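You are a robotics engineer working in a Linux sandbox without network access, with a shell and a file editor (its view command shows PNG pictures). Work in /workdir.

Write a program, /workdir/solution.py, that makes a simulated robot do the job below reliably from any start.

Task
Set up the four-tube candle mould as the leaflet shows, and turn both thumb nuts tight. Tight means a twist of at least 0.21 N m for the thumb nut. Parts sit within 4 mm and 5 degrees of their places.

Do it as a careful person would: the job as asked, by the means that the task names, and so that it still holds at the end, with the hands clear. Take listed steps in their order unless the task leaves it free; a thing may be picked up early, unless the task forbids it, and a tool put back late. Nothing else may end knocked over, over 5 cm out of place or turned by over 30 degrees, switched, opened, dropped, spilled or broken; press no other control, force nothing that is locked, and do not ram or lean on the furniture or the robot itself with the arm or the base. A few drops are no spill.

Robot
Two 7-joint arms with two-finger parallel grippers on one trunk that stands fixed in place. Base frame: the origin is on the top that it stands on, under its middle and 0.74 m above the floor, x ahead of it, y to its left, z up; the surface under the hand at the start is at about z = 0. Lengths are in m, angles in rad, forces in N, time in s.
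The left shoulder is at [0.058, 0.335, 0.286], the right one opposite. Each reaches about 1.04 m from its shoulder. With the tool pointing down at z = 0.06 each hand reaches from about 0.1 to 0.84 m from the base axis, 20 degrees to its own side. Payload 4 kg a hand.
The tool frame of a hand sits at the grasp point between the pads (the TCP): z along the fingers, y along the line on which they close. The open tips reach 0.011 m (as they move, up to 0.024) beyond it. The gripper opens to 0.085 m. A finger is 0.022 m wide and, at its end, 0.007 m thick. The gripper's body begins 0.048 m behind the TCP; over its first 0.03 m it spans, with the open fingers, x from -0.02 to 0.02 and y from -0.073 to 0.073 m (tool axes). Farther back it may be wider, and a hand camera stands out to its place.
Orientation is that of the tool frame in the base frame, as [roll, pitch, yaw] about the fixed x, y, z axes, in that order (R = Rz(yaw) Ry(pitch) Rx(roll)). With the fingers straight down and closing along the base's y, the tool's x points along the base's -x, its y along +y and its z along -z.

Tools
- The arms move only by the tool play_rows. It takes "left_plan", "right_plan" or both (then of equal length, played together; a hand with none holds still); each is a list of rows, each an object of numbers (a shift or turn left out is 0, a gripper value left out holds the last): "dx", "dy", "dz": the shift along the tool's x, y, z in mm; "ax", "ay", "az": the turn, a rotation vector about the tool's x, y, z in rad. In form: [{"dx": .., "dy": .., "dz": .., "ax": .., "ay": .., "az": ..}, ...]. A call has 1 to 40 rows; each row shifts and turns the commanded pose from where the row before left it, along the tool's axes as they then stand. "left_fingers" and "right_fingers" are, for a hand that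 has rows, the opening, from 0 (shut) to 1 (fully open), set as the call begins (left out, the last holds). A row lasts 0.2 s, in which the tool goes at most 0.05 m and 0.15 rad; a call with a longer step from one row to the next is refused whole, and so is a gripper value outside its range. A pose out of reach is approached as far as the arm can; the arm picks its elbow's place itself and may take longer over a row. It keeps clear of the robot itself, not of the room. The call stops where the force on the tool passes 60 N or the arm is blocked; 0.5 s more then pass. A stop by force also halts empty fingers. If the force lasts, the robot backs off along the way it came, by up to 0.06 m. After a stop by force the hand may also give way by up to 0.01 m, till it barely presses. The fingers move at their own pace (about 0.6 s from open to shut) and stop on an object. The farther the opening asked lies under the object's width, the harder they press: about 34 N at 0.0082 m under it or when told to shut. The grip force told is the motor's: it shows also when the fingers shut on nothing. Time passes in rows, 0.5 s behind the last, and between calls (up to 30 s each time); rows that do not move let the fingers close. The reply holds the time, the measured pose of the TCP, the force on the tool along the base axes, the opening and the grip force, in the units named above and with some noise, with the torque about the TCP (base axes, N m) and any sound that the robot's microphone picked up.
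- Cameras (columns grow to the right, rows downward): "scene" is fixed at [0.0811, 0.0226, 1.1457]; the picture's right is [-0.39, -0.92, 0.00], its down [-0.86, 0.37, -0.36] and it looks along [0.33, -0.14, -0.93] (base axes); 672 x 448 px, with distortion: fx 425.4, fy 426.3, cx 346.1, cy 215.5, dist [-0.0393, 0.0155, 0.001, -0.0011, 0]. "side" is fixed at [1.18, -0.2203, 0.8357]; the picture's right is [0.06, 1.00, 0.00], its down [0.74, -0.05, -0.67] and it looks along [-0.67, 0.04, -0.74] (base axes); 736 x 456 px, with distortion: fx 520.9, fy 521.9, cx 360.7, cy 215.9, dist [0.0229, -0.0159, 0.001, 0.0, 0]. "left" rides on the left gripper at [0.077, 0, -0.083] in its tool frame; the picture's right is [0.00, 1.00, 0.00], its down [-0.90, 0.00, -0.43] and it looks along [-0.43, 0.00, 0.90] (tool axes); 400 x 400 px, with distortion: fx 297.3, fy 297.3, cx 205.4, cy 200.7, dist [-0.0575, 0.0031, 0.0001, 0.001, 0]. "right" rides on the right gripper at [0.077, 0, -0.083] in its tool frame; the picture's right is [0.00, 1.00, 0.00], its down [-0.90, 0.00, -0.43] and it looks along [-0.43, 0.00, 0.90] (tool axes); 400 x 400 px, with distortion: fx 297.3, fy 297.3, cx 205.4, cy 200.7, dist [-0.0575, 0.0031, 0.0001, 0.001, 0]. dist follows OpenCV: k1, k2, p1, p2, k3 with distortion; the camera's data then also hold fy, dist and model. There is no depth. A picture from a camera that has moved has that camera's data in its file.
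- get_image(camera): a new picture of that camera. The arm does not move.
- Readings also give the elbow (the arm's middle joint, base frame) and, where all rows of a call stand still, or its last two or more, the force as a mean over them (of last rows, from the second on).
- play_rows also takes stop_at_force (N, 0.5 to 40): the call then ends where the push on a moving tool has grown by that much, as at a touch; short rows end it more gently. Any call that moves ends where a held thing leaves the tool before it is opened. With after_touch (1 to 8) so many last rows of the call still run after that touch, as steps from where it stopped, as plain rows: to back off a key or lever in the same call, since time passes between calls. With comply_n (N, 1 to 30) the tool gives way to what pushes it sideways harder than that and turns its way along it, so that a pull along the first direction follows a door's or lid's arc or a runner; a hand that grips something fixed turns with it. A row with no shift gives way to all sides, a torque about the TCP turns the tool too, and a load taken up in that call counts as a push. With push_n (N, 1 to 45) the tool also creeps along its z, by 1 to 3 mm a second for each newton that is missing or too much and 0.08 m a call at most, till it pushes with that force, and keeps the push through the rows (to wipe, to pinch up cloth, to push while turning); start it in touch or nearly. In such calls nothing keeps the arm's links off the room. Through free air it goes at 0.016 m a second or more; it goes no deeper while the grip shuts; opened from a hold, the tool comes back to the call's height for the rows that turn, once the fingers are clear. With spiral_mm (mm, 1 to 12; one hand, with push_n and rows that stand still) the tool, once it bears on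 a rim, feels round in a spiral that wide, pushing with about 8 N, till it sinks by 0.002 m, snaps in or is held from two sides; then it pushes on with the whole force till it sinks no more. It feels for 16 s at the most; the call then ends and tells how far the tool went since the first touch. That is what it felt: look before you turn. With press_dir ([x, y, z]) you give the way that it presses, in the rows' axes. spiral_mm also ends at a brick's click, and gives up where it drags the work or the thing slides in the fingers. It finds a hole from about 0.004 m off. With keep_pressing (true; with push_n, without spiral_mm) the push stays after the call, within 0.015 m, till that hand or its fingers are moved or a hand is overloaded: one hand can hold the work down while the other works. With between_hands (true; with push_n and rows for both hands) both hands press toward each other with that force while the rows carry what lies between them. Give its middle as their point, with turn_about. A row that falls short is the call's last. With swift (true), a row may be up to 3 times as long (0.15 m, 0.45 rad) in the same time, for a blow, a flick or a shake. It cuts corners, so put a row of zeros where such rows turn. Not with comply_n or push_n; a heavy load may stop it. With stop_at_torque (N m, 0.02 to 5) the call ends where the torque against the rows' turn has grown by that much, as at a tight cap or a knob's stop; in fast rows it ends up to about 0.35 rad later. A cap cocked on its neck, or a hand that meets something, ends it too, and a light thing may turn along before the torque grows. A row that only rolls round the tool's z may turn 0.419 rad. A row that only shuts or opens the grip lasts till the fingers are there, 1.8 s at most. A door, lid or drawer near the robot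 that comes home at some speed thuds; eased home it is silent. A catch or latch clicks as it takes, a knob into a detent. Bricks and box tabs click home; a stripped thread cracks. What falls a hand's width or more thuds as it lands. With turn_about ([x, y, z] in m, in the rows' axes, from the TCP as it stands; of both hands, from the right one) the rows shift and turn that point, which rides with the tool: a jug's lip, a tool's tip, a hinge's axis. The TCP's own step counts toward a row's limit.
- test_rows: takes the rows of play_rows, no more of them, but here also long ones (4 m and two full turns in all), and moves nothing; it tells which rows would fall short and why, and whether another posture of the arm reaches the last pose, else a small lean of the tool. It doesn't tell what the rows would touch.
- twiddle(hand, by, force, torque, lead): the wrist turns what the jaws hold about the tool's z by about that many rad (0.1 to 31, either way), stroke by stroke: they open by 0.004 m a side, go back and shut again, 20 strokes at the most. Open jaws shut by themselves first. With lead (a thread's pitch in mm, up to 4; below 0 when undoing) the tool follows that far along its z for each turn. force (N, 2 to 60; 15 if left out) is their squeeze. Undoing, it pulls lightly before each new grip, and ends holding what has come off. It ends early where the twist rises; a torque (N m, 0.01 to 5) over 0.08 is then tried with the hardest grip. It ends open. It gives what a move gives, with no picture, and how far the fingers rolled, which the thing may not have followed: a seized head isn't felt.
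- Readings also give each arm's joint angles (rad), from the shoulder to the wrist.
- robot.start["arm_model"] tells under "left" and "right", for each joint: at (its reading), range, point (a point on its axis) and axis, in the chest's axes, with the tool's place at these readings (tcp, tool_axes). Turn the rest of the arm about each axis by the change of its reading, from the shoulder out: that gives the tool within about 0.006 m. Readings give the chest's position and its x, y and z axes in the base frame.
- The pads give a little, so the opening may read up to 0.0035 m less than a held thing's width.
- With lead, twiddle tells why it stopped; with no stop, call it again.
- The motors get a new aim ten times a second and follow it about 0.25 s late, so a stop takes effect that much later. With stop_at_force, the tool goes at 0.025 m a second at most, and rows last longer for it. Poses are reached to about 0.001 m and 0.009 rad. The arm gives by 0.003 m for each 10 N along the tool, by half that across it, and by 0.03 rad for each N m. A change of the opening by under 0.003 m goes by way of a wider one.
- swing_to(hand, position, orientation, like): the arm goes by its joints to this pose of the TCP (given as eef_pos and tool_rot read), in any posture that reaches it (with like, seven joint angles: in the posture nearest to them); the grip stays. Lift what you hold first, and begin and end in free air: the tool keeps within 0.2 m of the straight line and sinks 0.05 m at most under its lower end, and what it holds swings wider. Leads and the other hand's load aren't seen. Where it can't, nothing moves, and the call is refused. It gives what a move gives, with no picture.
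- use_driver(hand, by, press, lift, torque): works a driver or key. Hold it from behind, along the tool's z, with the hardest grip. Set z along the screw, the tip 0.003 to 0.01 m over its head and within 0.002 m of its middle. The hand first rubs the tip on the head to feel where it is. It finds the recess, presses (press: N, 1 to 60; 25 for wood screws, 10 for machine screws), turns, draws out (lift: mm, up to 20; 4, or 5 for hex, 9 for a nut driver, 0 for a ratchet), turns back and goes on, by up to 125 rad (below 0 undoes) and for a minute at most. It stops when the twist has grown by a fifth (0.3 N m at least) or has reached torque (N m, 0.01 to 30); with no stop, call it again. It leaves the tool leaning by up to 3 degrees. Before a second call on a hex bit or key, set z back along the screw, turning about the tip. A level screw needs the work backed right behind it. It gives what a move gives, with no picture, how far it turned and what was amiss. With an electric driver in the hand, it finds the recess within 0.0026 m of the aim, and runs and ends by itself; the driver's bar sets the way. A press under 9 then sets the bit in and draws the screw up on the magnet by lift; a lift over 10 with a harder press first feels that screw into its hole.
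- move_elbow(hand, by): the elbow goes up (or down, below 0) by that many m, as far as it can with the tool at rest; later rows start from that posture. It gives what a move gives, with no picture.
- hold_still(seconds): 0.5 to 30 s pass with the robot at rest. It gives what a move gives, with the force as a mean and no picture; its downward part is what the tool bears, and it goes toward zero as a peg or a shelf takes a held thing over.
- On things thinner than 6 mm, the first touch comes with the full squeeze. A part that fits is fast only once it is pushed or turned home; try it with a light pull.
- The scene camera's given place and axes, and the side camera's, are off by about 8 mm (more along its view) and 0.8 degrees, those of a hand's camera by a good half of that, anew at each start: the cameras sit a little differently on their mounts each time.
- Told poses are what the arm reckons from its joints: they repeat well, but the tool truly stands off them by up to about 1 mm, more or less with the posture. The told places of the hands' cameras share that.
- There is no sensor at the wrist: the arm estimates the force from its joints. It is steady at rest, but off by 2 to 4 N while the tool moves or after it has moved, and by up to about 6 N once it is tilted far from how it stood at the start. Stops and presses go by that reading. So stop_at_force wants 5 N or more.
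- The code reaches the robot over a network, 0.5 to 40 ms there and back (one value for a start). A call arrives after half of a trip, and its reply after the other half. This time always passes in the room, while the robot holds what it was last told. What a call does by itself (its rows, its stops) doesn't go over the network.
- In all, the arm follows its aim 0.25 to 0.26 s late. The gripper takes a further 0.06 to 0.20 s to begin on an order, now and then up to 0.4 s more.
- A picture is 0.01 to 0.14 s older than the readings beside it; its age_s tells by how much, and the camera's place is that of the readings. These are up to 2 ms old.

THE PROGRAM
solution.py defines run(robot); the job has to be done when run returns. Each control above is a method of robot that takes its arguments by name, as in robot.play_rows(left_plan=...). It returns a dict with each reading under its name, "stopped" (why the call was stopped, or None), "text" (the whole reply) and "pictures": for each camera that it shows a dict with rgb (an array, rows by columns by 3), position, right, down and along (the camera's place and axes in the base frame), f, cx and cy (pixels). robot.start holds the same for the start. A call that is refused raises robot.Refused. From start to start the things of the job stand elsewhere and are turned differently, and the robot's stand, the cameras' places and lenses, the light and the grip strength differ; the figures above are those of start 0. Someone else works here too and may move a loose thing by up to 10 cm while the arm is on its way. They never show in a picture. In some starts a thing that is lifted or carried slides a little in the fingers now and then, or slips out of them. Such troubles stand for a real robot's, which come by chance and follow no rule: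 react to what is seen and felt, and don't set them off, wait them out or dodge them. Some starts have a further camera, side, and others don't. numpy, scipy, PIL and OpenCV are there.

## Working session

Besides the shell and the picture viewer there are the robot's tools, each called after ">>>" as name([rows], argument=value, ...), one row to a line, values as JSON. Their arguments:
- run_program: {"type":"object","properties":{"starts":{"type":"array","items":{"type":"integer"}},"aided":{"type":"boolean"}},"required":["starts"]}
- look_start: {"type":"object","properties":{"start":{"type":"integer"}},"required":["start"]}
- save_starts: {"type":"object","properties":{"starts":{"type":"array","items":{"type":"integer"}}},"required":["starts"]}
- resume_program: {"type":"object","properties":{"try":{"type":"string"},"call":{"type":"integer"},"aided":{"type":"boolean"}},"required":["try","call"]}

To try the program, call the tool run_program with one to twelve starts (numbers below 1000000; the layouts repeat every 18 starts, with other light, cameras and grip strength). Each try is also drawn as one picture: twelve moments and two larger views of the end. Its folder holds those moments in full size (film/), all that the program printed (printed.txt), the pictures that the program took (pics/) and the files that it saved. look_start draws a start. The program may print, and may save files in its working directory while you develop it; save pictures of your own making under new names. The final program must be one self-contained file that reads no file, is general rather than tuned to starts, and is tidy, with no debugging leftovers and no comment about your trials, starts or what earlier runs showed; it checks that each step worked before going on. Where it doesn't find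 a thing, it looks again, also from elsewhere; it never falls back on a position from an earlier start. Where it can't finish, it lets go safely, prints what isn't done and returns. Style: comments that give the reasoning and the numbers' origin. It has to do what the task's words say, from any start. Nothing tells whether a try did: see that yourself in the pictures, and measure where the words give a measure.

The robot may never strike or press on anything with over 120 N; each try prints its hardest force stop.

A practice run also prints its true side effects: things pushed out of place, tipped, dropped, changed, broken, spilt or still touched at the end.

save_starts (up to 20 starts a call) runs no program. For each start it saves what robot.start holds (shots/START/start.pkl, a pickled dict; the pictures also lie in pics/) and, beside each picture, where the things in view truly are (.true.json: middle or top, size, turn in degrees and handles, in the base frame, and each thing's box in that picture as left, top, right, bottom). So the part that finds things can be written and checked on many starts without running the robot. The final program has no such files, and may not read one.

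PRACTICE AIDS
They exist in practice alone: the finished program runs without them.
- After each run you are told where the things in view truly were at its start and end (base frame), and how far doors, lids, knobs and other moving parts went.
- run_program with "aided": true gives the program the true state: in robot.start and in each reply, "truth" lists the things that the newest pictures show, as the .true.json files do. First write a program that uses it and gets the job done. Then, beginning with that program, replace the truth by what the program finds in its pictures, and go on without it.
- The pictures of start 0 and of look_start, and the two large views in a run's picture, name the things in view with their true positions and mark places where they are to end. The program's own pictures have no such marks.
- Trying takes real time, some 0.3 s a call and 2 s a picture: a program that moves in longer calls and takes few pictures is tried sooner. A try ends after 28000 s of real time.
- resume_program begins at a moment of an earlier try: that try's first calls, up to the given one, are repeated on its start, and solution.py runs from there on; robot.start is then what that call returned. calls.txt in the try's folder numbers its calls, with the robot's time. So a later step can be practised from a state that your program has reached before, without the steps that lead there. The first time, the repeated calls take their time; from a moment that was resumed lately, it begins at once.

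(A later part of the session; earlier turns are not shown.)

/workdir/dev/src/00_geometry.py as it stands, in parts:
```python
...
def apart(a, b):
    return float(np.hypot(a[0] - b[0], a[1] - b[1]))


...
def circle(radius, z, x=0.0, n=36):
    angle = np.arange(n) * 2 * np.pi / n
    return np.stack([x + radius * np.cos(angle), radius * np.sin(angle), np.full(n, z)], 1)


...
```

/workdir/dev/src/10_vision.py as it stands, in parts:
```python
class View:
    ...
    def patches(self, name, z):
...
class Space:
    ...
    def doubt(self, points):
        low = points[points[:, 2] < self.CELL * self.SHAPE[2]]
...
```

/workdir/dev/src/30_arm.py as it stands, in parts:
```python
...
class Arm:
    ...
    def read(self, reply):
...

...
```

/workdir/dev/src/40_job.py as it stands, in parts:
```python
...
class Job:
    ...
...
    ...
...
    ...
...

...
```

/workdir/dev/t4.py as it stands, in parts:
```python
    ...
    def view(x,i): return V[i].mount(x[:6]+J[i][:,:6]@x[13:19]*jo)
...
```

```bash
        cells = np.clip(((low - self.CORNER) / self.CELL).round().astype(int), 0, np.array(self.SHAPE) - 1)
        return (~self.free[tuple(cells.T)]).sum() / len(points)
E
cat > src/20_things.py <<'E'


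HOLES = (-0.057, -0.019, 0.019, 0.057)
STUDS = (-0.118, 0.118)
BASE_TOP = 0.019
STUD_TOP = 0.164
BOARD = 0.009
CLEAR = 0.195


class Thing:
    name, solids, length, round = "", [], 0.0, False

    def __init__(self, pose):
        self.pose = pose
        self.seat = None

    def bodies(self):
        return [self.pose(solid) for solid in self.solids]

    def lowest(self):
        return min(body[:, 2].min() for body in self.bodies())

    def highest(self):
        return max(body[:, 2].max() for body in self.bodies())

    def middle(self):
        return self.pose(UP * self.length / 2)

    def refit(self, views, others, sideways, up=0.0, tilt=0.0, guesses=None):
        solids = [body for other in others if other is not self for body in other.bodies()]
        yaw = 0.0 if self.round and self.pose.tilt < 0.3 else 0.05
        slack = [sideways, sideways, up, tilt, tilt, yaw]
        poses = [fit(views, self.edges, guess, slack, (9, 6, 4, 3, 2, 1.5), solids, self.length / 2)
                 for guess in guesses or [self.pose]]
        scores = [support(views, self.edges, pose, solids) for pose in poses]
        self.score = max(scores)
        if self.score > 0.5:
            self.pose = poses[np.argmax(scores)]
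        return self.score > 0.5


def slabs(view, colour, z, length, width):
    return [pose for long, wide, area, pose in view.patches(colour, z)
            if abs(long - length) < 0.04 and abs(wide - width) < 0.03 and area > 0.5 * length * width]


class Base(Thing):
    name = "mould base"
    solids = [box((-0.14, 0.14), (-0.04, 0.04), (0, BASE_TOP), 0.01)] + [drum(0.004, BASE_TOP, STUD_TOP, x) for x in STUDS]

    def edges(self, view, pose):
        return [(view.outline(pose, self.solids[0]), "green", "greener")] + [
            (circle(0.0053, BASE_TOP, x, 16), None, "darker") for x in HOLES]


class Part(Thing):
    round, reversible = True, False
    leans = (0.2, 0.3, 0.4, 0.5)
    under = -0.002
    sway = 0.0
    high = 0.006
    feels = True

    def sits(self, seat):
        offset = self.pose.pos - seat.pos
        return norm(offset[:2]) < 0.0035 and -0.007 < offset[2] < self.high and self.pose.tilt < 0.07

    def grips(self):
        upright, floor = self.pose.tilt < 0.5, self.lowest() - self.under
        poses = [self.pose]
        if self.reversible and not upright:
            poses.append(self.pose @ Pose(UP * self.length, turn([np.pi, 0, 0])))
        for pose in poses:
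            if upright:
                ways = [(pose.rot @ attitude(spin, lean), self.grip, 5 * abs(lean - self.leans[0]))
                        for lean in self.leans for spin in self.spins()]
            else:
                ways = [(turn(pose.axis * roll) @ attitude(heading(pose.axis * sense), lean), height,
                         6 * abs(roll) + 30 * abs(height - self.waists[0]))
                        for sense in (1, -1) for lean in (-0.25, 0.0, 0.45, 0.85)
                        for roll in (0.0, -0.3, 0.3) for height in self.waists]
            for rot, height, dislike in ways:
                tool = Pose(pose(UP * height) - rot[:, 2] * PAD, rot)
                tips = min(tool(body)[:, 2].min() for gap in (self.width, self.opening) for body in fingers(gap))
                yield tool.shifted(UP * max(0.0, floor - tips)), pose, dislike

    def spins(self):
        count = 16 if self.round else 2
        return np.arange(count) * 2 * np.pi / count


class Pin(Part):
    name, length, width, opening = "wick pin", 0.144, 0.0032, 0.02
    seats = [Pose([x, 0, 0.009]) for x in HOLES]
    grip, waists, entry = 0.113, (0.07, 0.085, 0.05), 0.029
    plug = np.vstack([drum(0.0141, 0.010, 0.014), circle(0.0095, 0.026)])
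    solids = [plug, drum(0.0016, 0.026, 0.144), drum(0.004, 0, 0.01)]

    def edges(self, view, pose):
        rod = [(view.outline(pose, self.solids[1]), None, "any")] if pose.tilt > 0.15 else []
        return [(view.outline(pose, self.plug), "brass", "any")] + rod

    @staticmethod
    def ridges(views, plug, axes):
        contrasts = []
        for view in views:
            pixels = view.project(plug + axes[:, None] * np.linspace(0.03, 0.12, 15)[:, None])
            across = unit(pixels[:, -1:] - pixels[:, :1])[..., ::-1] * [-2.5, 2.5]
            left, right = [view.sample("any", pixels) - view.sample("any", pixels + side) for side in (across, -across)]
            contrast = np.sqrt(np.clip((left * right).sum(2), 0, 0.3 ** 2))
            contrasts.append((contrast * view.shows(pixels)).mean(1))
        return np.sqrt(np.prod(contrasts, 0))

    @classmethod
    def guesses(cls, survey):
        height = np.linspace(1, -0.35, 8000)
        azimuth = np.arange(len(height)) * np.pi * (3 - np.sqrt(5))
        axes = np.column_stack([*(np.sqrt(1 - height ** 2) * [np.cos(azimuth), np.sin(azimuth)]), height])
        for spot in survey.spots(survey.ring(survey.plans("brass", 0.024).min(0), 0, 0.009), 0.5):
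            plug = fit(survey.views, cls(None).edges, Pose(at(spot, 0.007)), [0.005, 0.005, 0.01, 0, 0, 0],
                       (6, 4, 3), [])(UP * 0.016)
            contrast = cls.ridges(survey.views, plug, axes)
            axis = axes[contrast.argmax()]
            if axis[2] > 0.99 or contrast.max() < max(0.1, 1.5 * contrast[height > 0.998].max()):
                axis = UP
            yield Pose(plug - axis * 0.016, onto(UP, axis))


class Tube(Part):
    name, length, width, opening = "tube", 0.12, 0.027, 0.044
    seats = [Pose([x, 0, 0.023]) for x in HOLES]
    grip, waists, entry = 0.091, (0.095, 0.11, 0.07), 0.045
    solids = [drum(0.0135, 0, 0.12)]
    reversible, sway = True, 0.02

    def edges(self, view, pose):
        wall = view.outline(pose, self.solids[0])
        if unit(view.camera.pos - pose(UP * 0.12)) @ pose.axis < 0.55 or pose.tilt > 0.8:
            return [(wall, "grey", "any")]
        return [(circle(0.012, 0.12), "darker", "darker"), (circle(0.0135, 0.12), None, "lighter"), (wall, None, "any")]

    @classmethod
    def guesses(cls, survey):
        mouths = [survey.ring(plan, 0.012, 0.0145) - survey.ring(plan, 0.005, 0.0105)
                  for plan in survey.plans("lighter", 0.12 + BOARD / 2)]
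        yield from (Pose(at(spot, BOARD / 2)) for spot in survey.spots(np.min(mouths, 0), 0.5))
        yield from survey.bars("grey", 0.0135, 0.12)


class Spacer(Part):
    name, length, width, opening = "spacer sleeve", 0.117, 0.019, 0.038
    seats = [Pose([x, 0, BASE_TOP]) for x in STUDS]
    grip, waists, entry = 0.091, (0.092, 0.107, 0.07), STUD_TOP + 0.008
    solids = [drum(0.0095, 0, 0.117)]
    leans = (0.2, 0.0, 0.35, -0.2, 0.5)
    reversible, sway = True, 0.02

    def edges(self, view, pose):
        return [(view.outline(pose, self.solids[0]), "black", "darker")]

    @classmethod
    def guesses(cls, survey):
        column = np.min([survey.plans("black", z) for z in (0.025, 0.065, 0.11)], (0, 1))
        yield from (Pose(at(spot, BOARD / 2)) for spot in survey.spots(survey.ring(column, 0, 0.008), 0.5))
        yield from survey.bars("black", 0.0095, 0.117)


class Plate(Part):
    name, length, width, opening = "top plate", 0.018, 0.052, 0.072
    seats = [Pose([0, 0, 0.136])]
    grip, waists, entry = 0.0, (), STUD_TOP + 0.01
    solids = [box((-0.135, 0.135), (-0.026, 0.026), (0, 0.006), 0.01),
              box((-0.08, 0.08), (-0.026, 0.026), (0.006, 0.018), 0.012)]
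    leans = (0.0, 0.15, -0.15, 0.3, -0.3)
    round, under, high, feels = False, 0.004, 0.0025, False

    def edges(self, view, pose):
        eye = pose.inverse()(view.camera.pos)
        edges = []
        for x in HOLES:
            rim = circle(0.0148, 0, x)
            rim[:, 2] = 0.006 * (((eye - rim) * (rim - [x, 0, 0]))[:, :2].sum(1) > 0)
            edges.append((rim, "greener", "greener"))
        slab = view.outline(pose, self.solids[0])
        slab = np.roll(slab, -abs(slab[:, 0]).argmin(), 0)
        ends = [slab[slab[:, 0] * side > 0.095] for side in (1, -1)]
        return edges + [(end, "red", "redder") for end in ends if len(end) > 2]

    @classmethod
    def guesses(cls, survey):
        for view in survey.views:
            yield from (pose.shifted(-UP * 0.006) for pose in slabs(view, "red", 0.025, 0.27, 0.052))


class Nut(Part):
    name, length, width, opening = "thumb nut", 0.015, 0.03, 0.046
    seats = [Pose([x, 0, 0.1495]) for x in STUDS]
    grip, waists, entry = 0.0075, (0.0075,), STUD_TOP + 0.008
    solids = [drum(0.0145, 0, 0.015)]
    leans = (0.0, -0.2, 0.2, -0.35, 0.35, -0.5, 0.5, -0.65)

    def edges(self, view, pose):
        return [(view.outline(pose, self.solids[0]), "brass", "any"), (circle(0.0044, 0.015), "darker", "darker")]

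    @classmethod
    def guesses(cls, survey):
        for spot in survey.spots(survey.ring(survey.plans("brass", 0.016).min(0), 0.006, 0.014), 0.5):
            yield Pose(at(spot, BOARD / 2))


class Peg(Thing):
    solids = [drum(0.012, 0, 0.014)]
E
cat > src/30_arm.py <<'E'


FULL_GAP = 0.085
PAD = 0.015
LENS = np.array([0.077, 0.0, -0.083])


def hand_boxes(gap):
    tip, y = np.interp(gap, [0, 0.025, 0.051, FULL_GAP], [0.024, 0.0234, 0.0202, 0.011]), gap / 2
    return np.array([[(-0.011, 0.011), (y, y + 0.008), (tip - 0.06, tip)],
                     [(-0.011, 0.011), (y, y + 0.015), (tip - 0.06, tip - 0.017)],
                     [(-0.02, 0.018), (y, y + 0.045), (-0.075, tip - 0.047)],
                     [(-0.025, 0.025), (0, 0.073), (-0.08, -0.046)],
                     [(0.02, 0.105), (0, 0.035), (-0.13, -0.066)],
                     [(-0.052, 0.052), (0, 0.06), (-0.36, -0.078)]])


def halves(boxes, step=1.0):
    return [box(*sides, step) * [1, mirror, 1] for sides in boxes for mirror in (1, -1)]


def fingers(gap):
    return halves(hand_boxes(gap)[:3])


HAND_BULK = np.vstack(halves(hand_boxes(FULL_GAP)[3:] + [-0.015, 0.015], 0.04))


def clearance(tool, gap, cloud):
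    local = tool.inverse()(cloud)
    local[:, 1] = abs(local[:, 1])
    local = local[(abs(local[:, 0] - 0.025) < 0.09) & (local[:, 1] < 0.1) & (local[:, 2] < 0.035)][:, None]
    boxes = hand_boxes(gap)
    outside = np.maximum(np.maximum(boxes[..., 0] - local, local - boxes[..., 1]), 0)
    return np.linalg.norm(outside, axis=2).min(initial=0.01)


class Arm:
    NEAR, FAR = 0.255, 0.712

    def __init__(self, robot, name):
        self.robot, self.name = robot, name
        model = robot.start["arm_model"][name]
        chest = Pose(robot.start["chest position"], np.array(robot.start["chest axes"]).T)
        self.zero, self.limits = np.array(model["at"]), np.array(model["range"])
        self.points, self.axes = chest(model["point"]), np.array(model["axis"]) @ chest.rot.T
        self.home = chest @ Pose(model["tcp"], np.array(model["tool_axes"]).T)
        stretched, points, axes = self.forward(np.zeros(7))
        self.stretched, self.sense = stretched.rot, np.sign(axes.sum(1))
        self.shoulder = at(points[0], points[1][2])
        self.upper, self.fore = norm(points[3] - points[1]), norm(points[5] - points[3])
        self.hand = norm(stretched.pos - points[5])
        self.swivel = 0.5 if name == "right" else 0.0
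        self.mount = np.zeros(6)
        self.part, self.hold = None, None
        self.read(robot.start)
        self.aim = self.tool

    def forward(self, q):
        moved, points, axes = Pose(np.zeros(3)), [], []
        for axis, point, angle in zip(self.axes, self.points, q - self.zero):
            points.append(moved(point))
            axes.append(moved.rot @ axis)
            step = turn(axis * angle)
            moved = moved @ Pose(point - step @ point, step)
        return moved @ self.home, np.array(points), np.array(axes)

    def wrist(self, tool):
        return tool.pos - self.hand * tool.axis - self.shoulder

    def reaches(self, tool):
        return self.NEAR <= norm(self.wrist(tool)) <= self.FAR

    def within_reach(self, tool):
        wrist = self.wrist(tool)
        radius = norm(wrist[:2])
        least, most = [np.sqrt(max(span ** 2 - wrist[2] ** 2, 0.01)) for span in (self.NEAR, self.FAR)]
        return tool.shifted(unit(at(wrist, 0)) * (np.clip(radius, least, most) - radius))

    def inverse(self, tool):
        wrist = self.wrist(tool)
        span = norm(wrist)
        cos = (span ** 2 - self.upper ** 2 - self.fore ** 2) / (2 * self.upper * self.fore)
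        if abs(cos) > 0.97:
            return None
        bend = np.arccos(cos)
        lift = np.arccos(wrist[2] / span) - np.arcsin(self.fore * np.sin(bend) / span)
        q = np.array([heading(wrist), lift, -self.swivel, bend, 0, 0, 0]) * self.sense
        free = [0, 1, 3]
        for _ in range(5):
            straight, points, axes = self.forward(q)
            miss = self.shoulder + wrist - points[5]
            if norm(miss) < 0.001:
                break
            jacobian = np.cross(axes[free], points[5] - points[free]).T
            q[free] += np.clip(np.linalg.lstsq(jacobian, miss, rcond=1e-3)[0], -0.4, 0.4)
        else:
            return None
        rest = self.stretched @ straight.rot.T @ tool.rot @ self.stretched.T
        a, b = np.arctan2(rest[1, 2], rest[0, 2]), np.arccos(np.clip(rest[2, 2], -1, 1))
        c = np.arctan2(rest[2, 1], -rest[2, 0])
        if abs(a) > 2.0:
            a, b, c = wrap(a + np.pi), -b, wrap(c + np.pi)
        q[4:] = np.array([a, b, c]) * self.sense[4:]
        return q if ((q > self.limits[:, 0] + 0.04) & (q < self.limits[:, 1] - 0.04)).all() else None

    def strain(self, tool):
        q = self.inverse(tool) if self.reaches(tool) else None
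        if q is None:
            return np.inf
        cost = 0.2 * q[6] ** 2 + 0.2 * q[4] ** 2
        if self.name == "right":
            cost += 20 * max(0.0, -0.2 - q[0]) + 20 * max(0.0, 0.15 - q[1])
        return cost

    def vantage(self, target, distance, twist=0.0, side=0.0, out=0.0):
        bearing = heading(target - self.shoulder)
        options = []
        for slant in np.linspace(-0.7, 0.7, 15):
            tip = turn(about_z(bearing) @ [side, -slant, 0])
            rot = tip @ attitude(bearing + twist, 0.35)
            tool = Pose(target + tip[:, 2] * distance - rot @ LENS, rot)
            tool = tool.shifted(tip[:, 2] * max(0.0, CLEAR + 0.035 - tool.pos[2]) / tip[2, 2])
            cramped = 20 * max(0.0, 0.25 - norm(self.wrist(tool)[:2]))
            options.append((self.strain(tool) + cramped + 5 * (slant - out) ** 2, tool))
        return min(options, key=lambda option: option[0])

    def read(self, reply):
        rot = Rotation.from_euler("xyz", reply[self.name + "_tool_rot"]).as_matrix()
        self.tool = Pose(reply[self.name + "_eef_pos"], rot)
        self.q = np.array(reply[self.name + "_joint angles"])
        self.gap = reply[self.name + "_finger_gap"]

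    def command(self, control, aim, **arguments):
        try:
            reply = getattr(self.robot, control)(**arguments)
        except self.robot.Refused as refusal:
            raise Trouble(f"the {self.name} arm refused a move ({refusal})") from refusal
        self.read(reply)
        self.aim = self.tool if reply["stopped"] or aim is None else aim
        if self.part:
            self.part.pose = self.tool @ self.hold
            if self.gap < max(0.0015, self.part.width - 0.0045) or self.gap > self.part.width + 0.004:
                name, self.part = self.part.name, None
                raise Trouble(f"the {name} is not between the fingers")
        return reply

    def follow(self, path, step=0.03, still=0, gap=None, **options):
        rows, aim = [], self.aim
        for target in path:
            shift, spin = target.pos - aim.pos, turn_of(aim.rot.T @ target.rot)
            count = int(np.ceil(max(norm(shift) / step, norm(spin) / 0.12, 1)))
            for i in range(count):
                local = shift @ aim.rot @ turn(spin * i / count) * 1000
                rows.append(dict(zip(("dx", "dy", "dz", "ax", "ay", "az"), (np.append(local, spin) / count).tolist())))
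            aim = target
        options[self.name + "_plan"] = rows + [{"dz": 0.0}] * still
        if gap is not None:
            options[self.name + "_fingers"] = float(np.clip(gap / FULL_GAP, 0, 1))
        return self.command("play_rows", None if "push_n" in options else aim, **options)["stopped"]

    def move(self, path, **options):
        stopped = self.follow(path, **options)
        if stopped:
            raise Trouble(f"the {self.name} arm was stopped ({stopped})")

    def feel(self, tool, force=9):
        return self.follow([tool], step=0.005, stop_at_force=force)

    def set_gap(self, gap):
        self.follow([], still=3, gap=gap)

    def plumb(self, tool, **options):
        count = int(abs(tool.pos[2] - self.aim.pos[2]) / 0.027) + 2
        self.move([self.within_reach(tool.at_height(z))
                   for z in np.linspace(self.aim.pos[2], tool.pos[2], count)], **options)

    def above(self, tool):
        bodies = halves(hand_boxes(0.0))
        if self.part:
            bodies += [self.hold(solid) for solid in self.part.solids]
        lowest = min(tool(body)[:, 2].min() for body in bodies)
        return tool.shifted(UP * max(0.0, CLEAR - lowest, 0.36 - tool(-UP * self.hand)[2]))

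    def rise(self):
        top = self.above(self.aim)
        if top.pos[2] > self.aim.pos[2] + 0.003:
            self.plumb(top)

    def swing(self, tool, like=None):
        like = self.inverse(tool) if like is None else like
        if like is None:
            raise Trouble(f"a pose is out of the {self.name} arm's reach")
        stopped = self.command("swing_to", tool, hand=self.name, position=tool.pos.tolist(), like=like.tolist(),
                               orientation=Rotation.from_matrix(tool.rot).as_euler("xyz").tolist())["stopped"]
        if stopped:
            raise Trouble(f"the {self.name} arm was stopped ({stopped})")

    def travel(self, tool):
        self.rise()
        self.swing(self.within_reach(self.above(tool)))

    def park(self):
        bearing, radius = (-0.22, 0.53) if self.name == "right" else (0.7, 0.34)
        rest = Pose(at(self.shoulder, 0.36) + about_z(bearing)[:, 0] * radius, attitude(bearing))
        if norm(rest.pos - self.tool.pos) < 0.01:
            return
        if self.q[1] * self.sense[1] < 0 and abs(self.q[2]) > 1.0:
            spin = self.q[0] * self.sense[0]
            between = np.array([spin, 0, wrap(bearing - spin), 1.55, 0, 1.59, self.q[6] * self.sense[6]]) * self.sense
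            self.swing(self.forward(between)[0], between)
        self.travel(rest)

    def look(self):
        view = View(self.robot.get_image(camera=self.name)["pictures"][self.name], self.mount)
        view.covered = view.shadow([self.tool(body) for body in fingers(self.gap)])
        return view

    def take(self, part):
        self.set_gap(0.0)
        self.part, self.hold = part, self.tool.inverse() @ part.pose
        self.follow([], still=1)

    def release(self):
        self.part = None
        self.set_gap(self.gap + 0.014)
E
cat > src/40_job.py <<'E'


STEPS = (Pin, Tube, Spacer, Plate, Nut)
PITCH = 0.00125
NUT_DOWN = 0.142


class Job:
    def __init__(self, robot):
        self.robot = robot
        self.arms = [Arm(robot, "left"), Arm(robot, "right")]
        self.arm = self.arms[0]
        self.space = Space()
        self.base = None
        self.parts, self.pegs = [], []
        self.leads = []
        self.tight = set()

    def things(self):
        return [self.base] + self.parts + self.pegs

    def vacant(self, kind):
        return [seat for seat in kind.seats if all(part.seat is not seat for part in self.parts)]

    def use(self, arm):
        if arm is not self.arm:
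            self.arm.park()
            self.arm = arm
        return arm

    def overview(self):
        for arm in self.arms[::-1]:
            arm.park()
        cameras = [name for name in ("scene", "side") if name in self.robot.start["pictures"]]
        views = [View(self.robot.get_image(camera=name)["pictures"][name]) for name in cameras]
        for view in views:
            self.space.carve(view)
        return views

    def in_range(self, place):
        return place[0] > 0.05 and min(apart(place, arm.shoulder) for arm in self.arms) < 0.9

    def table_places(self):
        cells = self.space.cells[::12, ::12, 0][self.space.free[::12, ::12, 0]]
        return sorted(filter(self.in_range, cells), key=lambda cell: apart(cell, (0.45, 0)))

    def view_from(self, arm, tool):
        self.use(arm).travel(tool)
        if arm.gap < 0.08:
            arm.set_gap(FULL_GAP)
        view = arm.look()
        self.space.carve(view)
        return view

    def views_of(self, place):
        options = {arm: [arm.vantage(at(place, 0.02), 0.44, side=side) for side in (-0.22, 0.22)] for arm in self.arms}
        costs = {arm: sum(cost for cost, _ in options[arm]) + (arm is not self.arm) for arm in self.arms}
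        arm = min(costs, key=costs.get)
        return [self.view_from(arm, tool) for _, tool in options[arm]] if costs[arm] < 10 else []

    def spot_base(self):
        for place in [None] + self.table_places():
            for view in self.overview() if place is None else self.views_of(place):
                for pose in slabs(view, "green", 0.015, 0.28, 0.08):
                    if self.in_range(pose.pos):
                        return pose.at_height(0)
        raise Trouble("the mould base is nowhere to be seen")

    def calibrate(self, arm):
        for _ in range(3):
            arm.mount, views = np.zeros(6), []
            for distance, twist, side, out, aside in ((0.45, 0, 0, 0, 0), (0.37, 1.4, 0.2, 0, 0.07),
                                                      (0.36, 0, -0.2, -0.35, -0.09), (0.37, -1.4, 0, 0, 0),
                                                      (0.35, 0, 0, 0.2, 0.09)):
                across = about_z(heading(self.base.pose.pos - arm.shoulder) + twist)[:, 1]
                target = self.base.pose(UP * BASE_TOP) + across * aside
                views.append(self.view_from(arm, arm.vantage(target, distance, twist, side, out)[1]))
                if len(views) == 1:
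                    self.base.pose = (slabs(views[0], "green", 0.017, 0.28, 0.08) or [self.spot_base()])[0].at_height(0)
            studs = self.base.bodies()[1:]
            pose = fit(views, self.base.edges, self.base.pose, [0.01, 0.01, 0, 0, 0, 0.05] + [0.005] * 3 + [0.01] * 3,
                       (18, 12, 8, 5, 5, 3, 3, 2, 1.5), studs, mount=arm.mount)
            if support(views, self.base.edges, pose, studs) > 0.6:
                self.base.pose = pose
                return
        raise Trouble(f"the {arm.name} hand's pictures of the base do not agree")

    def track_base(self, views):
        found = self.base.refit(views, self.parts, 0.003)
        if not found:
            guesses = [pose.at_height(0) for view in views for pose in slabs(view, "green", 0.017, 0.28, 0.08)]
            guesses = [Pose(pose.pos, about_z(wrap(pose.yaw - self.base.pose.yaw, np.pi)) @ self.base.pose.rot)
                       for pose in guesses]
            found = self.base.refit(views, [], 0.01, guesses=guesses)
        for part in self.parts:
            if part.seat:
                part.pose = self.base.pose @ part.seat
        return found

    def survey(self, place):
        views = self.views_of(place)
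        if not views:
            return None
        if apart(place, self.base.pose.pos) < 0.2:
            self.track_base(views)
        survey = Survey(views, place)
        self.parts = [part for part in self.parts if part.seat or apart(part.middle(), place) > Survey.HALF
                      or not all(view.shows(view.project(part.middle())) for view in views)]
        due = next((kind for kind in STEPS if self.vacant(kind)), None)
        for kind in (Tube, Spacer, Plate, Nut, Pin):
            if not self.vacant(kind):
                continue
            guesses = list(kind.guesses(survey))
            if kind is due:
                guesses = [self.base.pose @ seat for seat in self.vacant(kind)] + guesses
            for guess in guesses:
                self.admit(kind(guess), views)
        return survey

    def admit(self, part, views):
        others = [other for other in self.parts if apart(other.middle(), part.middle()) > 0.02]
        if not (all(view.shows(view.project(part.middle())) for view in views)
                and part.refit(views, others, 0.005, 0.008, 0.1 if part.pose.tilt > 0.1 else 2 * part.sway)
                and -0.006 < part.lowest() < (STUD_TOP + 0.01 if self.on_base(part) else 0.035)):
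            return
        for other in self.parts:
            same = type(other) is type(part) or not other.seat
            if same and min(norm(other.middle() - part.middle()), norm(other.pose.pos - part.pose.pos)) < 0.017:
                return
        self.parts.append(part)
        part.seat = next((seat for seat in self.vacant(type(part)) if part.sits(self.base.pose @ seat)), None)

    def on_base(self, part):
        x, y, _ = abs(self.base.pose.inverse()(part.middle()))
        return x < 0.15 and y < 0.05

    def search(self):
        while self.leads:
            yield self.leads.pop(0)
        for colour, least, most in (("brass", 0.015, 0.07), ("red", 0.15, 0.32), ("blue", 0.2, 0.36)):
            pass

    def hints(self, views):
        places = []
        for colour, least, most in (("blue", 0.15, 0.36), ("red", 0.035, 0.32), ("brass", 0.015, 0.07)):
            for view in views:
                for length, width, area, pose in view.patches(colour, 0.015):
                    if (least < width and length < most and area > 0.4 * length * width and self.in_range(pose.pos)
                            and not self.space.doubt(pose.pos[None])
                            and all(apart(pose.pos, place) > 0.17 for place in places)):
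                        places.append(pose.pos)
        return places

    def search(self):
        while self.leads:
            self.leads.sort(key=lambda place: apart(place, self.arm.shoulder))
            yield self.leads.pop(0)
        yield from self.hints(self.overview())
        yield self.base.pose.pos
        yield from self.table_places()

    def find(self, kind):
        places = self.search()
        while True:
            loose = [part for part in self.parts if isinstance(part, kind) and not part.seat]
            if loose:
                return min(loose, key=lambda part: (not self.on_base(part), part.pose.tilt > 0.5,
                                                    apart(part.pose.pos, self.base.pose.pos)))
            place = next(places, None)
            if place is None:
                return None
            self.survey(place)

    def effort(self, arm, tool, gap, cloud, pull):
        if not (arm.reaches(tool) and arm.reaches(tool.shifted(UP * 0.035))):
            return np.inf
        bulk = tool(HAND_BULK)
        room = clearance(tool, gap, cloud) if bulk[:, 2].min() > -0.005 else 0.0
        if room < 0.001:
            return np.inf
        return arm.strain(tool) + (max(0.0, 0.007 - room) / 0.002) ** 2 + 200 * self.space.doubt(bulk) + 30 * pull

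    def plan(self, part, goals, threading=False):
        bodies = [body for thing in self.things() if thing is not part for body in thing.bodies()]
        cloud = np.vstack(bodies)[::2]
        around = np.vstack([cloud] + part.bodies())
        picks = []
        for tool, pose, dislike in part.grips():
            top = tool.shifted(UP * (CLEAR - part.pose.pos[2]))
            for arm in self.arms:
                cost = self.effort(arm, tool, part.opening, around, apart(arm.within_reach(top).pos, top.pos))
                picks.append((cost + dislike + 0.5 * (arm is not self.arm), arm, tool, pose))
        least, best, tried = 40, None, set()
        for cost, arm, tool, pose in sorted(picks, key=lambda pick: pick[0]):
            grip = pose.inverse() @ tool
            key = (arm, *np.round([grip.rot[2, 0] * 20, grip.rot[2, 2] * 20, grip.pos[2] * 100]))
            if cost >= least or key in tried:
                continue
            tried.add(key)
            for goal in (goal @ Pose(np.zeros(3), about_z(spin)) for goal in goals for spin in part.spins()):
                put = goal @ grip
                if threading and not arm.reaches(put.shifted(UP * (CLEAR + 0.005 - goal.pos[2]))):
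                    continue
                total = cost + self.effort(arm, put, part.width + 0.014, cloud, 0.0)
                if total < least:
                    least, best = total, (arm, pose, grip, goal)
        return best

    def fetch(self, arm, part, grip):
        self.use(arm).travel(part.pose @ grip)
        arm.set_gap(part.opening)
        for last in (False, True):
            if not part.refit([arm.look()], [other for other in self.parts if not other.seat], 0.005, 0.001):
                raise Trouble(f"the {part.name} is not where it was seen")
            tool = part.pose @ grip
            tips = min(tool(body)[:, 2].min() for body in fingers(part.opening))
            arm.plumb(tool.shifted(UP * (part.highest() + 0.012 - tips)))
        if arm.feel(tool):
            if arm.tool.pos[2] > tool.pos[2] + 0.008:
                raise Trouble(f"the fingers met something over the {part.name}")
            arm.move([arm.aim.shifted(UP * 0.002)])
        if part.pose.tilt < 0.1 and part.length > 0.1 and 0.005 < part.lowest() < 0.015 and not self.on_base(part):
            self.pegs.append(Peg(Pose(at(part.pose.pos, BOARD))))
        arm.take(part)
        arm.plumb(arm.aim.shifted(UP * 0.025), step=0.008)
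        arm.rise()

    def check_hold(self, view):
        arm, part = self.arm, self.arm.part
        guesses = [part.pose.shifted(-UP * slide) for slide in np.arange(0, 0.031, 0.005)]
        seen = part.refit([view], [], 0.004, 0.004, part.sway, guesses)
        arm.hold = arm.tool.inverse() @ part.pose
        return seen

    def insert(self, arm, part, seat):
        def over(height):
            return (self.base.pose @ seat).at_height(height) @ arm.hold.inverse()

        def proud():
            return part.pose.pos[2] - seat.pos[2]

        self.check_hold(arm.look())
        arm.travel(over(CLEAR))
        for _ in range(3):
            for height in (part.entry, seat.pos[2] - 0.006):
                view = arm.look()
                if not self.check_hold(view):
                    raise Trouble(f"the {part.name} is not seen in the hand")
                if not isinstance(part, Plate) and not self.track_base([view]):
                    raise Trouble("the base is not where it was seen")
                arm.move([over(part.pose.pos[2])])
                if arm.feel(over(height)):
                    break
            if proud() > part.high and part.feels:
                arm.follow([], still=2, push_n=8, spiral_mm=4, press_dir=(-UP @ arm.aim.rot).tolist())
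                arm.feel(arm.aim.shifted(-UP * (proud() + 0.006)))
            if proud() < max(part.high, 0.009):
                return
            arm.rise()
        raise Trouble(f"the {part.name} does not go into its place")

    def install(self, part, seat, plan):
        arm, part.pose, grip, goal = plan
        turned = self.base.pose.inverse() @ goal
        self.fetch(arm, part, grip)
        self.insert(arm, part, turned)
        arm.release()
        arm.plumb(arm.above(arm.aim).shifted(UP * 0.01), step=0.015)
        view = arm.look()
        self.track_base([view])
        part.pose = self.base.pose @ seat
        others = [other for other in self.parts if type(other) is type(part)]
        if not (part.refit([view], others, 0.003, 0.01) and part.sits(self.base.pose @ seat)):
            raise Trouble(f"the {part.name} does not sit in its place")
        part.seat = seat

    def set_down(self, goal):
        arm, part = self.arm, self.arm.part
        arm.travel(goal @ arm.hold.inverse())
        self.check_hold(arm.look())
        tool = goal @ arm.hold.inverse()
        arm.plumb(tool.shifted(UP * 0.06))
        arm.feel(tool.shifted(-UP * 0.012), 7)
        arm.release()
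        arm.plumb(arm.above(arm.aim), step=0.015)
        self.parts.remove(part)
        self.survey(goal.pos)

    def restage(self, part):
        raise Trouble(f"the {part.name} cannot be taken as it lies")

    def recover(self):
        arm = self.arm
        place = arm.tool.pos
        if arm.part:
            raise Trouble("still holding")
        arm.set_gap(max(arm.gap, 0.02) + 0.01)
        self.survey(place)

    def fit_all(self, kind):
        for _ in range(len(kind.seats) + 6):
            if not self.vacant(kind):
                return
            part = self.find(kind)
            if not self.vacant(kind):
                return
            if part is None:
                raise Trouble(f"no {kind.name} is to be seen")
            try:
                seat = min(self.vacant(kind), key=lambda seat: apart(self.base.pose(seat.pos), part.pose.pos)
                           * (1 if self.on_base(part) else -1))
                plan = part.pose.tilt < 0.5 and self.plan(part, [self.base.pose @ seat], threading=True)
                if plan:
                    self.install(part, seat, plan)
                else:
                    self.restage(part)
            except Trouble as trouble:
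                print(f"Looking again: {trouble}.")
                self.recover()
        if self.vacant(kind):
            raise Trouble(f"too many attempts at a {kind.name}")

    def tighten(self, nut):
        pass

    def work(self):
        self.base = Base(self.spot_base())
        self.leads = self.hints(self.overview())
        for arm in self.arms:
            self.calibrate(arm)
        for kind in STEPS:
            self.fit_all(kind)
        self.arm.park()


def run(robot):
    job = Job(robot)
    try:
        job.work()
    except Trouble as trouble:
        print(f"Stopped: {trouble}.")
E
cat > devlog2.py <<'E'

# ---- development wrappers (never part of the final file) ----
_NAMES={'tube':'mould tube'}
_TRUTH=[None]
def _near(thing):
    T=[t for t in (_TR[-1][2].get('truth') or []) if t['name']==_NAMES.get(thing.name,thing.name)] if _TR else []
    if not T: return ''
    m=thing.middle() if thing.name!='mould base' else thing.pose(UP*.082)
    t=min(T,key=lambda t:norm(np.array(t['centre'])-m))
    s='err %s ttilt %.1f'%(np.round((m-t['centre'])*1e3,1),t['tilt'])
    if not thing.round: s+=' dyaw %.2f'%np.degrees(wrap(thing.pose.yaw-np.radians(t['yaw']),np.pi))
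    return s
_refit=Thing.refit
def _refit2(self,views,*a,**k):
    import sys as _s
    p=self.pose;r=_refit(self,views,*a,**k)
    LOG('   FIT',_s._getframe(1).f_code.co_name,self.name,'q %.2f'%self.score,'at',np.round(self.pose.pos*1e3,1),'d',np.round((self.pose.pos-p.pos)*1e3,1),'tilt %.1f'%np.degrees(self.pose.tilt),_near(self))
    return r
Thing.refit=_refit2
def _wrap(cls,name,after=None):
    f=getattr(cls,name)
    def g(self,*a,**k):
        LOG('>>',name,*[getattr(x,'name','') if not isinstance(x,np.ndarray) else np.round(x,3) for x in a]);t=_tm.process_time()
        try: r=f(self,*a,**k)
        except Trouble as e: LOG('!! TROUBLE',name,e);raise
        if after: LOG('<<',name,'cpu %.1f'%(_tm.process_time()-t),after(self,r,*a))
        return r
    setattr(cls,name,g)
def _state(job):
    return dict(mounts=[a.mount for a in job.arms],base=(job.base.pose.pos,job.base.pose.rot),arm=job.arms.index(job.arm),free=np.packbits(job.space.free),
        parts=[(type(p).__name__,p.pose.pos,p.pose.rot,p.seats.index(p.seat) if p.seat else None) for p in job.parts],pegs=[p.pose.pos for p in job.pegs])
def _save(job):
    _pk.dump(_state(job),open('s%04d.pkl'%job.robot._n,'wb'));return ''
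_wrap(Job,'calibrate',lambda s,r,a:(np.round(a.mount*1e3,1),_near(s.base),_save(s)))
_wrap(Job,'survey',lambda s,r,*a:_save(s)+''.join('\n      %s %s tilt %.0f q %.2f %s'%(p.name,np.round(p.pose.pos*1e3),np.degrees(p.pose.tilt),getattr(p,'score',0),_near(p)) for p in s.parts if not p.seat))
_wrap(Job,'plan',lambda s,r,*a:r and (r[0].name,'pick tilt %.2f yaw %.2f put tilt %.2f yaw %.2f'%(np.pi-(r[1]@r[2]).tilt,(r[1]@r[2]).yaw,np.pi-(r[3]@r[2]).tilt,(r[3]@r[2]).yaw)))
_wrap(Job,'install',lambda s,r,*a:_save(s))
_wrap(Job,'hints',lambda s,r,*a:np.round(r,2).tolist())
for _n in('fetch','insert','set_down','restage','recover','tighten'): _wrap(Job,_n)
E
cat > build <<'E'
#!/bin/bash
# build [extra files]: development build with logging
cd /workdir/dev; cat src/*.py devlog2.py "$@" devlog.py > ../solution.py; python3 -c "import ast;ast.parse(open('/workdir/solution.py').read())"
E
chmod +x build; python3 - <<'E'
s=open('/workdir/dev/src/40_job.py').read()
a=s.index('    def search(self):');b=s.index('    def hints')
open('/workdir/dev/src/40_job.py','w').write(s[:a]+s[b:])
E
cat > t12.py <<'E'
from lib import *
import time
class R:
    Refused=ValueError
ims=[]
for f in sorted(glob.glob('../shots/*/start.pkl'),key=lambda f:int(f.split('/')[2])):
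    r=R();r.start=pickle.load(open(f,'rb'));j=Job(r)
    V=[View(r.start['pictures'][n]) for n in('scene','side') if n in r.start['pictures']]
    for v in V: j.space.carve(v)
    T=json.load(open(glob.glob(os.path.dirname(f)+'/pics/*scene*.true.json')[0]));T=T if isinstance(T,list) else T['things']
    b=[t for t in T if t['name']=='mould base']
    B=[p for v in V for p in slabs(v,'green',.015,.28,.08)]
    H=j.hints(V)
    print(f.split('/')[2],[round(apart(p.pos,b[0]['centre'])*1e3) for p in B] if b else len(B),[(np.round(h[:2],2).tolist(),min(T,key=lambda t:apart(t['centre'],h))['name'][:9]) for h in H])
    if len(ims)<12:
        ims.append(cv2.resize(show(V[0],sc=1),(330,225)));ims.append(cv2.resize(((~j.space.free).sum(2)*17).astype(np.uint8)[::-1,::-1],None,fx=3,fy=3,interpolation=0))
sheet(ims,4)
E
OMP_NUM_THREADS=1 python3 t12.py
```

```text
0 [22, 11] [([0.73, -0.24], 'mould tub'), ([0.22, 0.25], 'spacer sl'), ([0.52, 0.19], 'thumb nut')]
1 [13, 8] [([0.31, 0.17], 'pan board'), ([0.72, -0.26], 'mould tub'), ([0.21, 0.32], 'thumb nut')]
2 [13, 15] [([0.75, -0.27], 'mould tub'), ([0.31, 0.21], 'top plate'), ([0.32, -1.05], 'mould tub'), ([0.5, 0.19], 'thumb nut'), ([0.28, 0.01], 'thumb nut')]
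3 [20, 10] [([0.69, -0.24], 'tube boar'), ([0.26, 0.13], 'top plate'), ([0.13, 0.25], 'thumb nut')]
4 [5, 12] [([0.73, -0.24], 'mould tub'), ([0.28, 0.26], 'pan board'), ([0.84, 0.03], 'wick pin')]
5 [18, 7] [([0.69, -0.21], 'wick pin'), ([0.26, 0.19], 'pan board')]
6 [22, 16] [([0.15, 0.23], 'spacer sl'), ([0.65, -0.21], 'wick pin'), ([0.22, -0.38], 'thumb nut'), ([0.24, -0.01], 'thumb nut'), ([0.38, 0.12], 'thumb nut')]
7 [9, 10] [([0.72, -0.26], 'mould tub'), ([0.31, 0.21], 'top plate'), ([0.69, -0.73], 'mould tub'), ([0.17, 0.31], 'thumb nut')]
8 [26, 11] [([0.69, -0.21], 'wick pin'), ([0.31, 0.2], 'pan board'), ([0.07, 0.2], 'thumb nut'), ([0.38, -0.05], 'thumb nut')]
9 [13, 14] [([0.74, -0.26], 'tube boar'), ([0.24, 0.25], 'pan board'), ([0.36, 0.08], 'thumb nut'), ([0.59, 0.13], 'thumb nut')]
10 [15, 5] [([0.71, -0.25], 'mould tub'), ([0.32, 0.18], 'top plate'), ([0.16, 0.28], 'thumb nut')]
11 [11, 13] [([0.22, 0.26], 'spacer sl'), ([0.71, -0.23], 'wick pin'), ([0.77, -0.75], 'mould tub'), ([0.49, 0.19], 'thumb nut')]
12 [6, 5] [([0.7, -0.24], 'tube boar'), ([0.3, 0.19], 'top plate'), ([0.13, 0.08], 'thumb nut')]
13 [13, 20] [([0.73, -0.26], 'wick pin'), ([0.25, 0.16], 'top plate'), ([0.11, 0.04], 'thumb nut'), ([0.26, 0.44], 'thumb nut')]
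14 [19, 11] [([0.29, 0.24], 'top plate'), ([0.74, -0.24], 'tube boar'), ([0.08, -0.85], 'mould lea'), ([0.64, 0.01], 'thumb nut')]
15 [11, 5] [([0.22, 0.26], 'spacer sl'), ([0.72, -0.23], 'mould tub'), ([0.29, 0.42], 'thumb nut'), ([0.48, 0.17], 'thumb nut')]
16 [5, 11] [([0.75, -0.26], 'mould tub'), ([0.27, 0.28], 'pan board'), ([0.71, -0.8], 'mould tub'), ([0.47, 0.2], 'thumb nut')]
17 [5, 16] [([0.71, -0.24], 'mould tub'), ([0.27, 0.11], 'top plate'), ([0.37, 0.35], 'thumb nut'), ([0.1, 0.19], 'thumb nut')]
103 [4, 19] [([0.73, -0.27], 'mould tub'), ([0.32, 0.21], 'top plate'), ([0.74, -0.85], 'mould tub'), ([0.29, 0.41], 'thumb nut'), ([0.15, 0.05], 'thumb nut')]
120 [7, 21] [([0.7, -0.23], 'tube boar'), ([0.27, 0.21], 'top plate'), ([0.14, 0.09], 'thumb nut'), ([0.35, 0.05], 'thumb nut')]
121 [20, 8] [([0.74, -0.25], 'tube boar'), ([0.27, 0.23], 'top plate'), ([0.13, 0.07], 'thumb nut'), ([0.29, 0.44], 'thumb nut')]
122 [8, 7] [([0.24, 0.27], 'spacer sl'), ([0.73, -0.23], 'mould tub'), ([0.62, 0.01], 'thumb nut')]
123 [7, 5] [([0.7, -0.24], 'wick pin'), ([0.25, 0.22], 'pan board'), ([0.7, -0.73], 'mould tub'), ([0.47, 0.16], 'thumb nut'), ([0.28, 0.41], 'thumb nut')]
124 [9, 6] [([0.74, -0.26], 'tube boar'), ([0.28, 0.19], 'top plate'), ([0.46, 0.2], 'thumb nut'), ([0.18, 0.34], 'thumb nut')]
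125 [10, 21] [([0.7, -0.23], 'wick pin'), ([0.32, 0.18], 'top plate'), ([0.74, -0.79], 'mould tub'), ([0.09, 0.2], 'thumb nut'), ([0.36, 0.36], 'thumb nut')]
126 [2] [([0.23, 0.27], 'spacer sl'), ([0.72, -0.24], 'wick pin'), ([0.51, 0.18], 'thumb nut')]
127 [15, 5] [([0.31, 0.19], 'spacer sl'), ([0.74, -0.25], 'mould tub'), ([0.21, 0.33], 'thumb nut')]
128 [7, 16] [([0.75, -0.24], 'mould tub'), ([0.24, 0.25], 'pan board'), ([0.51, 0.2], 'thumb nut'), ([0.26, 0.02], 'thumb nut')]
129 [5, 5] [([0.22, 0.23], 'spacer sl'), ([0.7, -0.22], 'mould tub'), ([0.74, -0.75], 'mould tub'), ([0.4, 0.31], 'thumb nut')]
130 [7, 2] [([0.74, -0.25], 'mould tub'), ([0.3, 0.23], 'pan board'), ([0.76, 0.08], 'wick pin')]
131 [23, 11] [([0.72, -0.24], 'mould tub'), ([0.32, 0.12], 'top plate'), ([0.25, 0.31], 'thumb nut')]
132 [10, 9] [([0.67, -0.22], 'tube boar'), ([0.19, 0.22], 'spacer sl'), ([0.76, -0.78], 'mould tub'), ([0.25, -0.01], 'thumb nut'), ([0.37, 0.12], 'thumb nut')]
133 [14, 5] [([0.24, 0.28], 'spacer sl'), ([0.74, -0.24], 'mould tub'), ([0.33, 0.06], 'thumb nut')]
134 [18, 11] [([0.28, 0.26], 'pan board'), ([0.72, -0.24], 'mould tub'), ([0.1, 0.19], 'thumb nut'), ([0.41, -0.07], 'thumb nut')]
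135 [25, 11] [([0.76, -0.32], 'mould tub'), ([0.23, 0.27], 'spacer sl'), ([0.59, 0.1], 'thumb nut'), ([0.36, 0.05], 'thumb nut')]
136 [20, 4] [([0.72, -0.23], 'mould tub'), ([0.25, 0.21], 'pan board'), ([0.13, -0.83], 'stock car')]
137 [21, 10] [([0.7, -0.24], 'wick pin'), ([0.33, 0.22], 'top plate'), ([0.17, 0.39], 'thumb nut'), ([0.51, 0.18], 'thumb nut')]
139 [9, 12] [([0.74, -0.25], 'mould tub'), ([0.31, 0.22], 'top plate'), ([0.26, 0.42], 'thumb nut'), ([0.12, 0.04], 'thumb nut')]
```

View /workdir/dev/a.png

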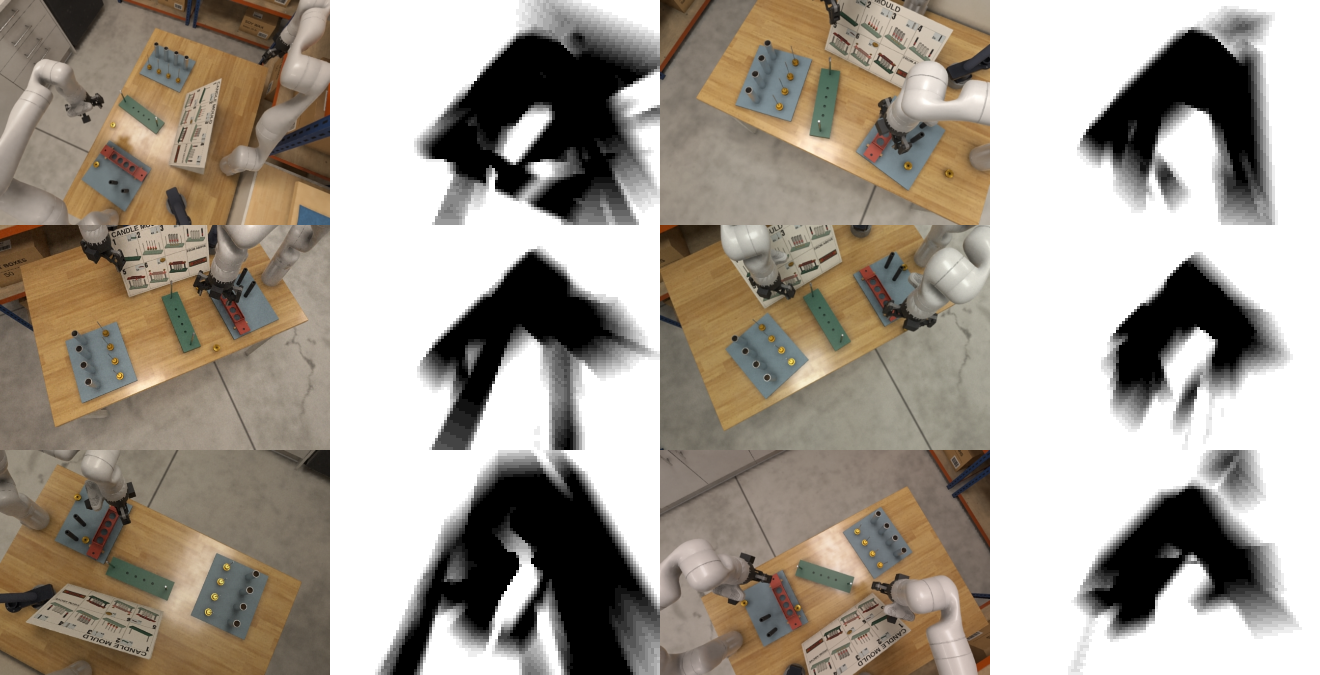

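```bash
cd /workdir/dev && cat > rep.py <<'E'
def rep(f,*pairs):
    f='/workdir/dev/'+f;s=open(f).read()
    for a,b in zip(pairs[::2],pairs[1::2]):
        assert s.count(a)==1,(s.count(a),a);s=s.replace(a,b)
    open(f,'w').write(s)
def repdef(f,name,new,after=''):
    import re
    f='/workdir/dev/'+f;s=open(f).read();o=s.index(after)
    m=re.compile(r'^( *)def '+name+r'\(',re.M).search(s,o);n=len(m[1])
    e=re.compile(r'\n\n+(?= {0,%d}\S)|\n\Z'%n).search(s,m.end())
    open(f,'w').write(s[:m.start()]+new.strip('\n')+s[e.start():])
E
python3 - <<'E'
from rep import *
rep('src/40_job.py','''place[0] > 0.05 and min(apart(place, arm.shoulder) for arm in self.arms) < 0.9''','''place[0] > 0.05 and apart(place, AHEAD) < 0.55''',
'apart(cell, (0.45, 0))','apart(cell, AHEAD)','PITCH = 0.00125','AHEAD = (0.47, 0.0)\nPITCH = 0.00125',
'''        self.leads = self.hints(self.overview())
        for arm in self.arms:
            self.calibrate(arm)
''','''        views = self.overview()
        for arm in self.arms:
            self.calibrate(arm)
        self.leads = self.hints(views)
''','''            self.leads.sort(key=lambda place: apart(place, self.arm.shoulder))
''','')
repdef('src/40_job.py','hints','''
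    def hints(self, views):
        places, around = [], circle(0.03, 0.02, n=8)
        for colour, least, most in (("blue", 0.15, 0.36), ("red", 0.035, 0.32), ("brass", 0.015, 0.07)):
            spots = [pose.pos for view in views for length, width, area, pose in view.patches(colour, 0.015)
                     if least < width and length < most and area > 0.4 * length * width]
            for spot in sorted(filter(self.in_range, spots), key=lambda spot: apart(spot, self.arm.shoulder)):
                if self.space.doubt(spot + around) < 0.4 and all(apart(spot, place) > 0.17 for place in places):
                    places.append(spot)
        return places
''')
E
./build
```

```text
(no output)
```

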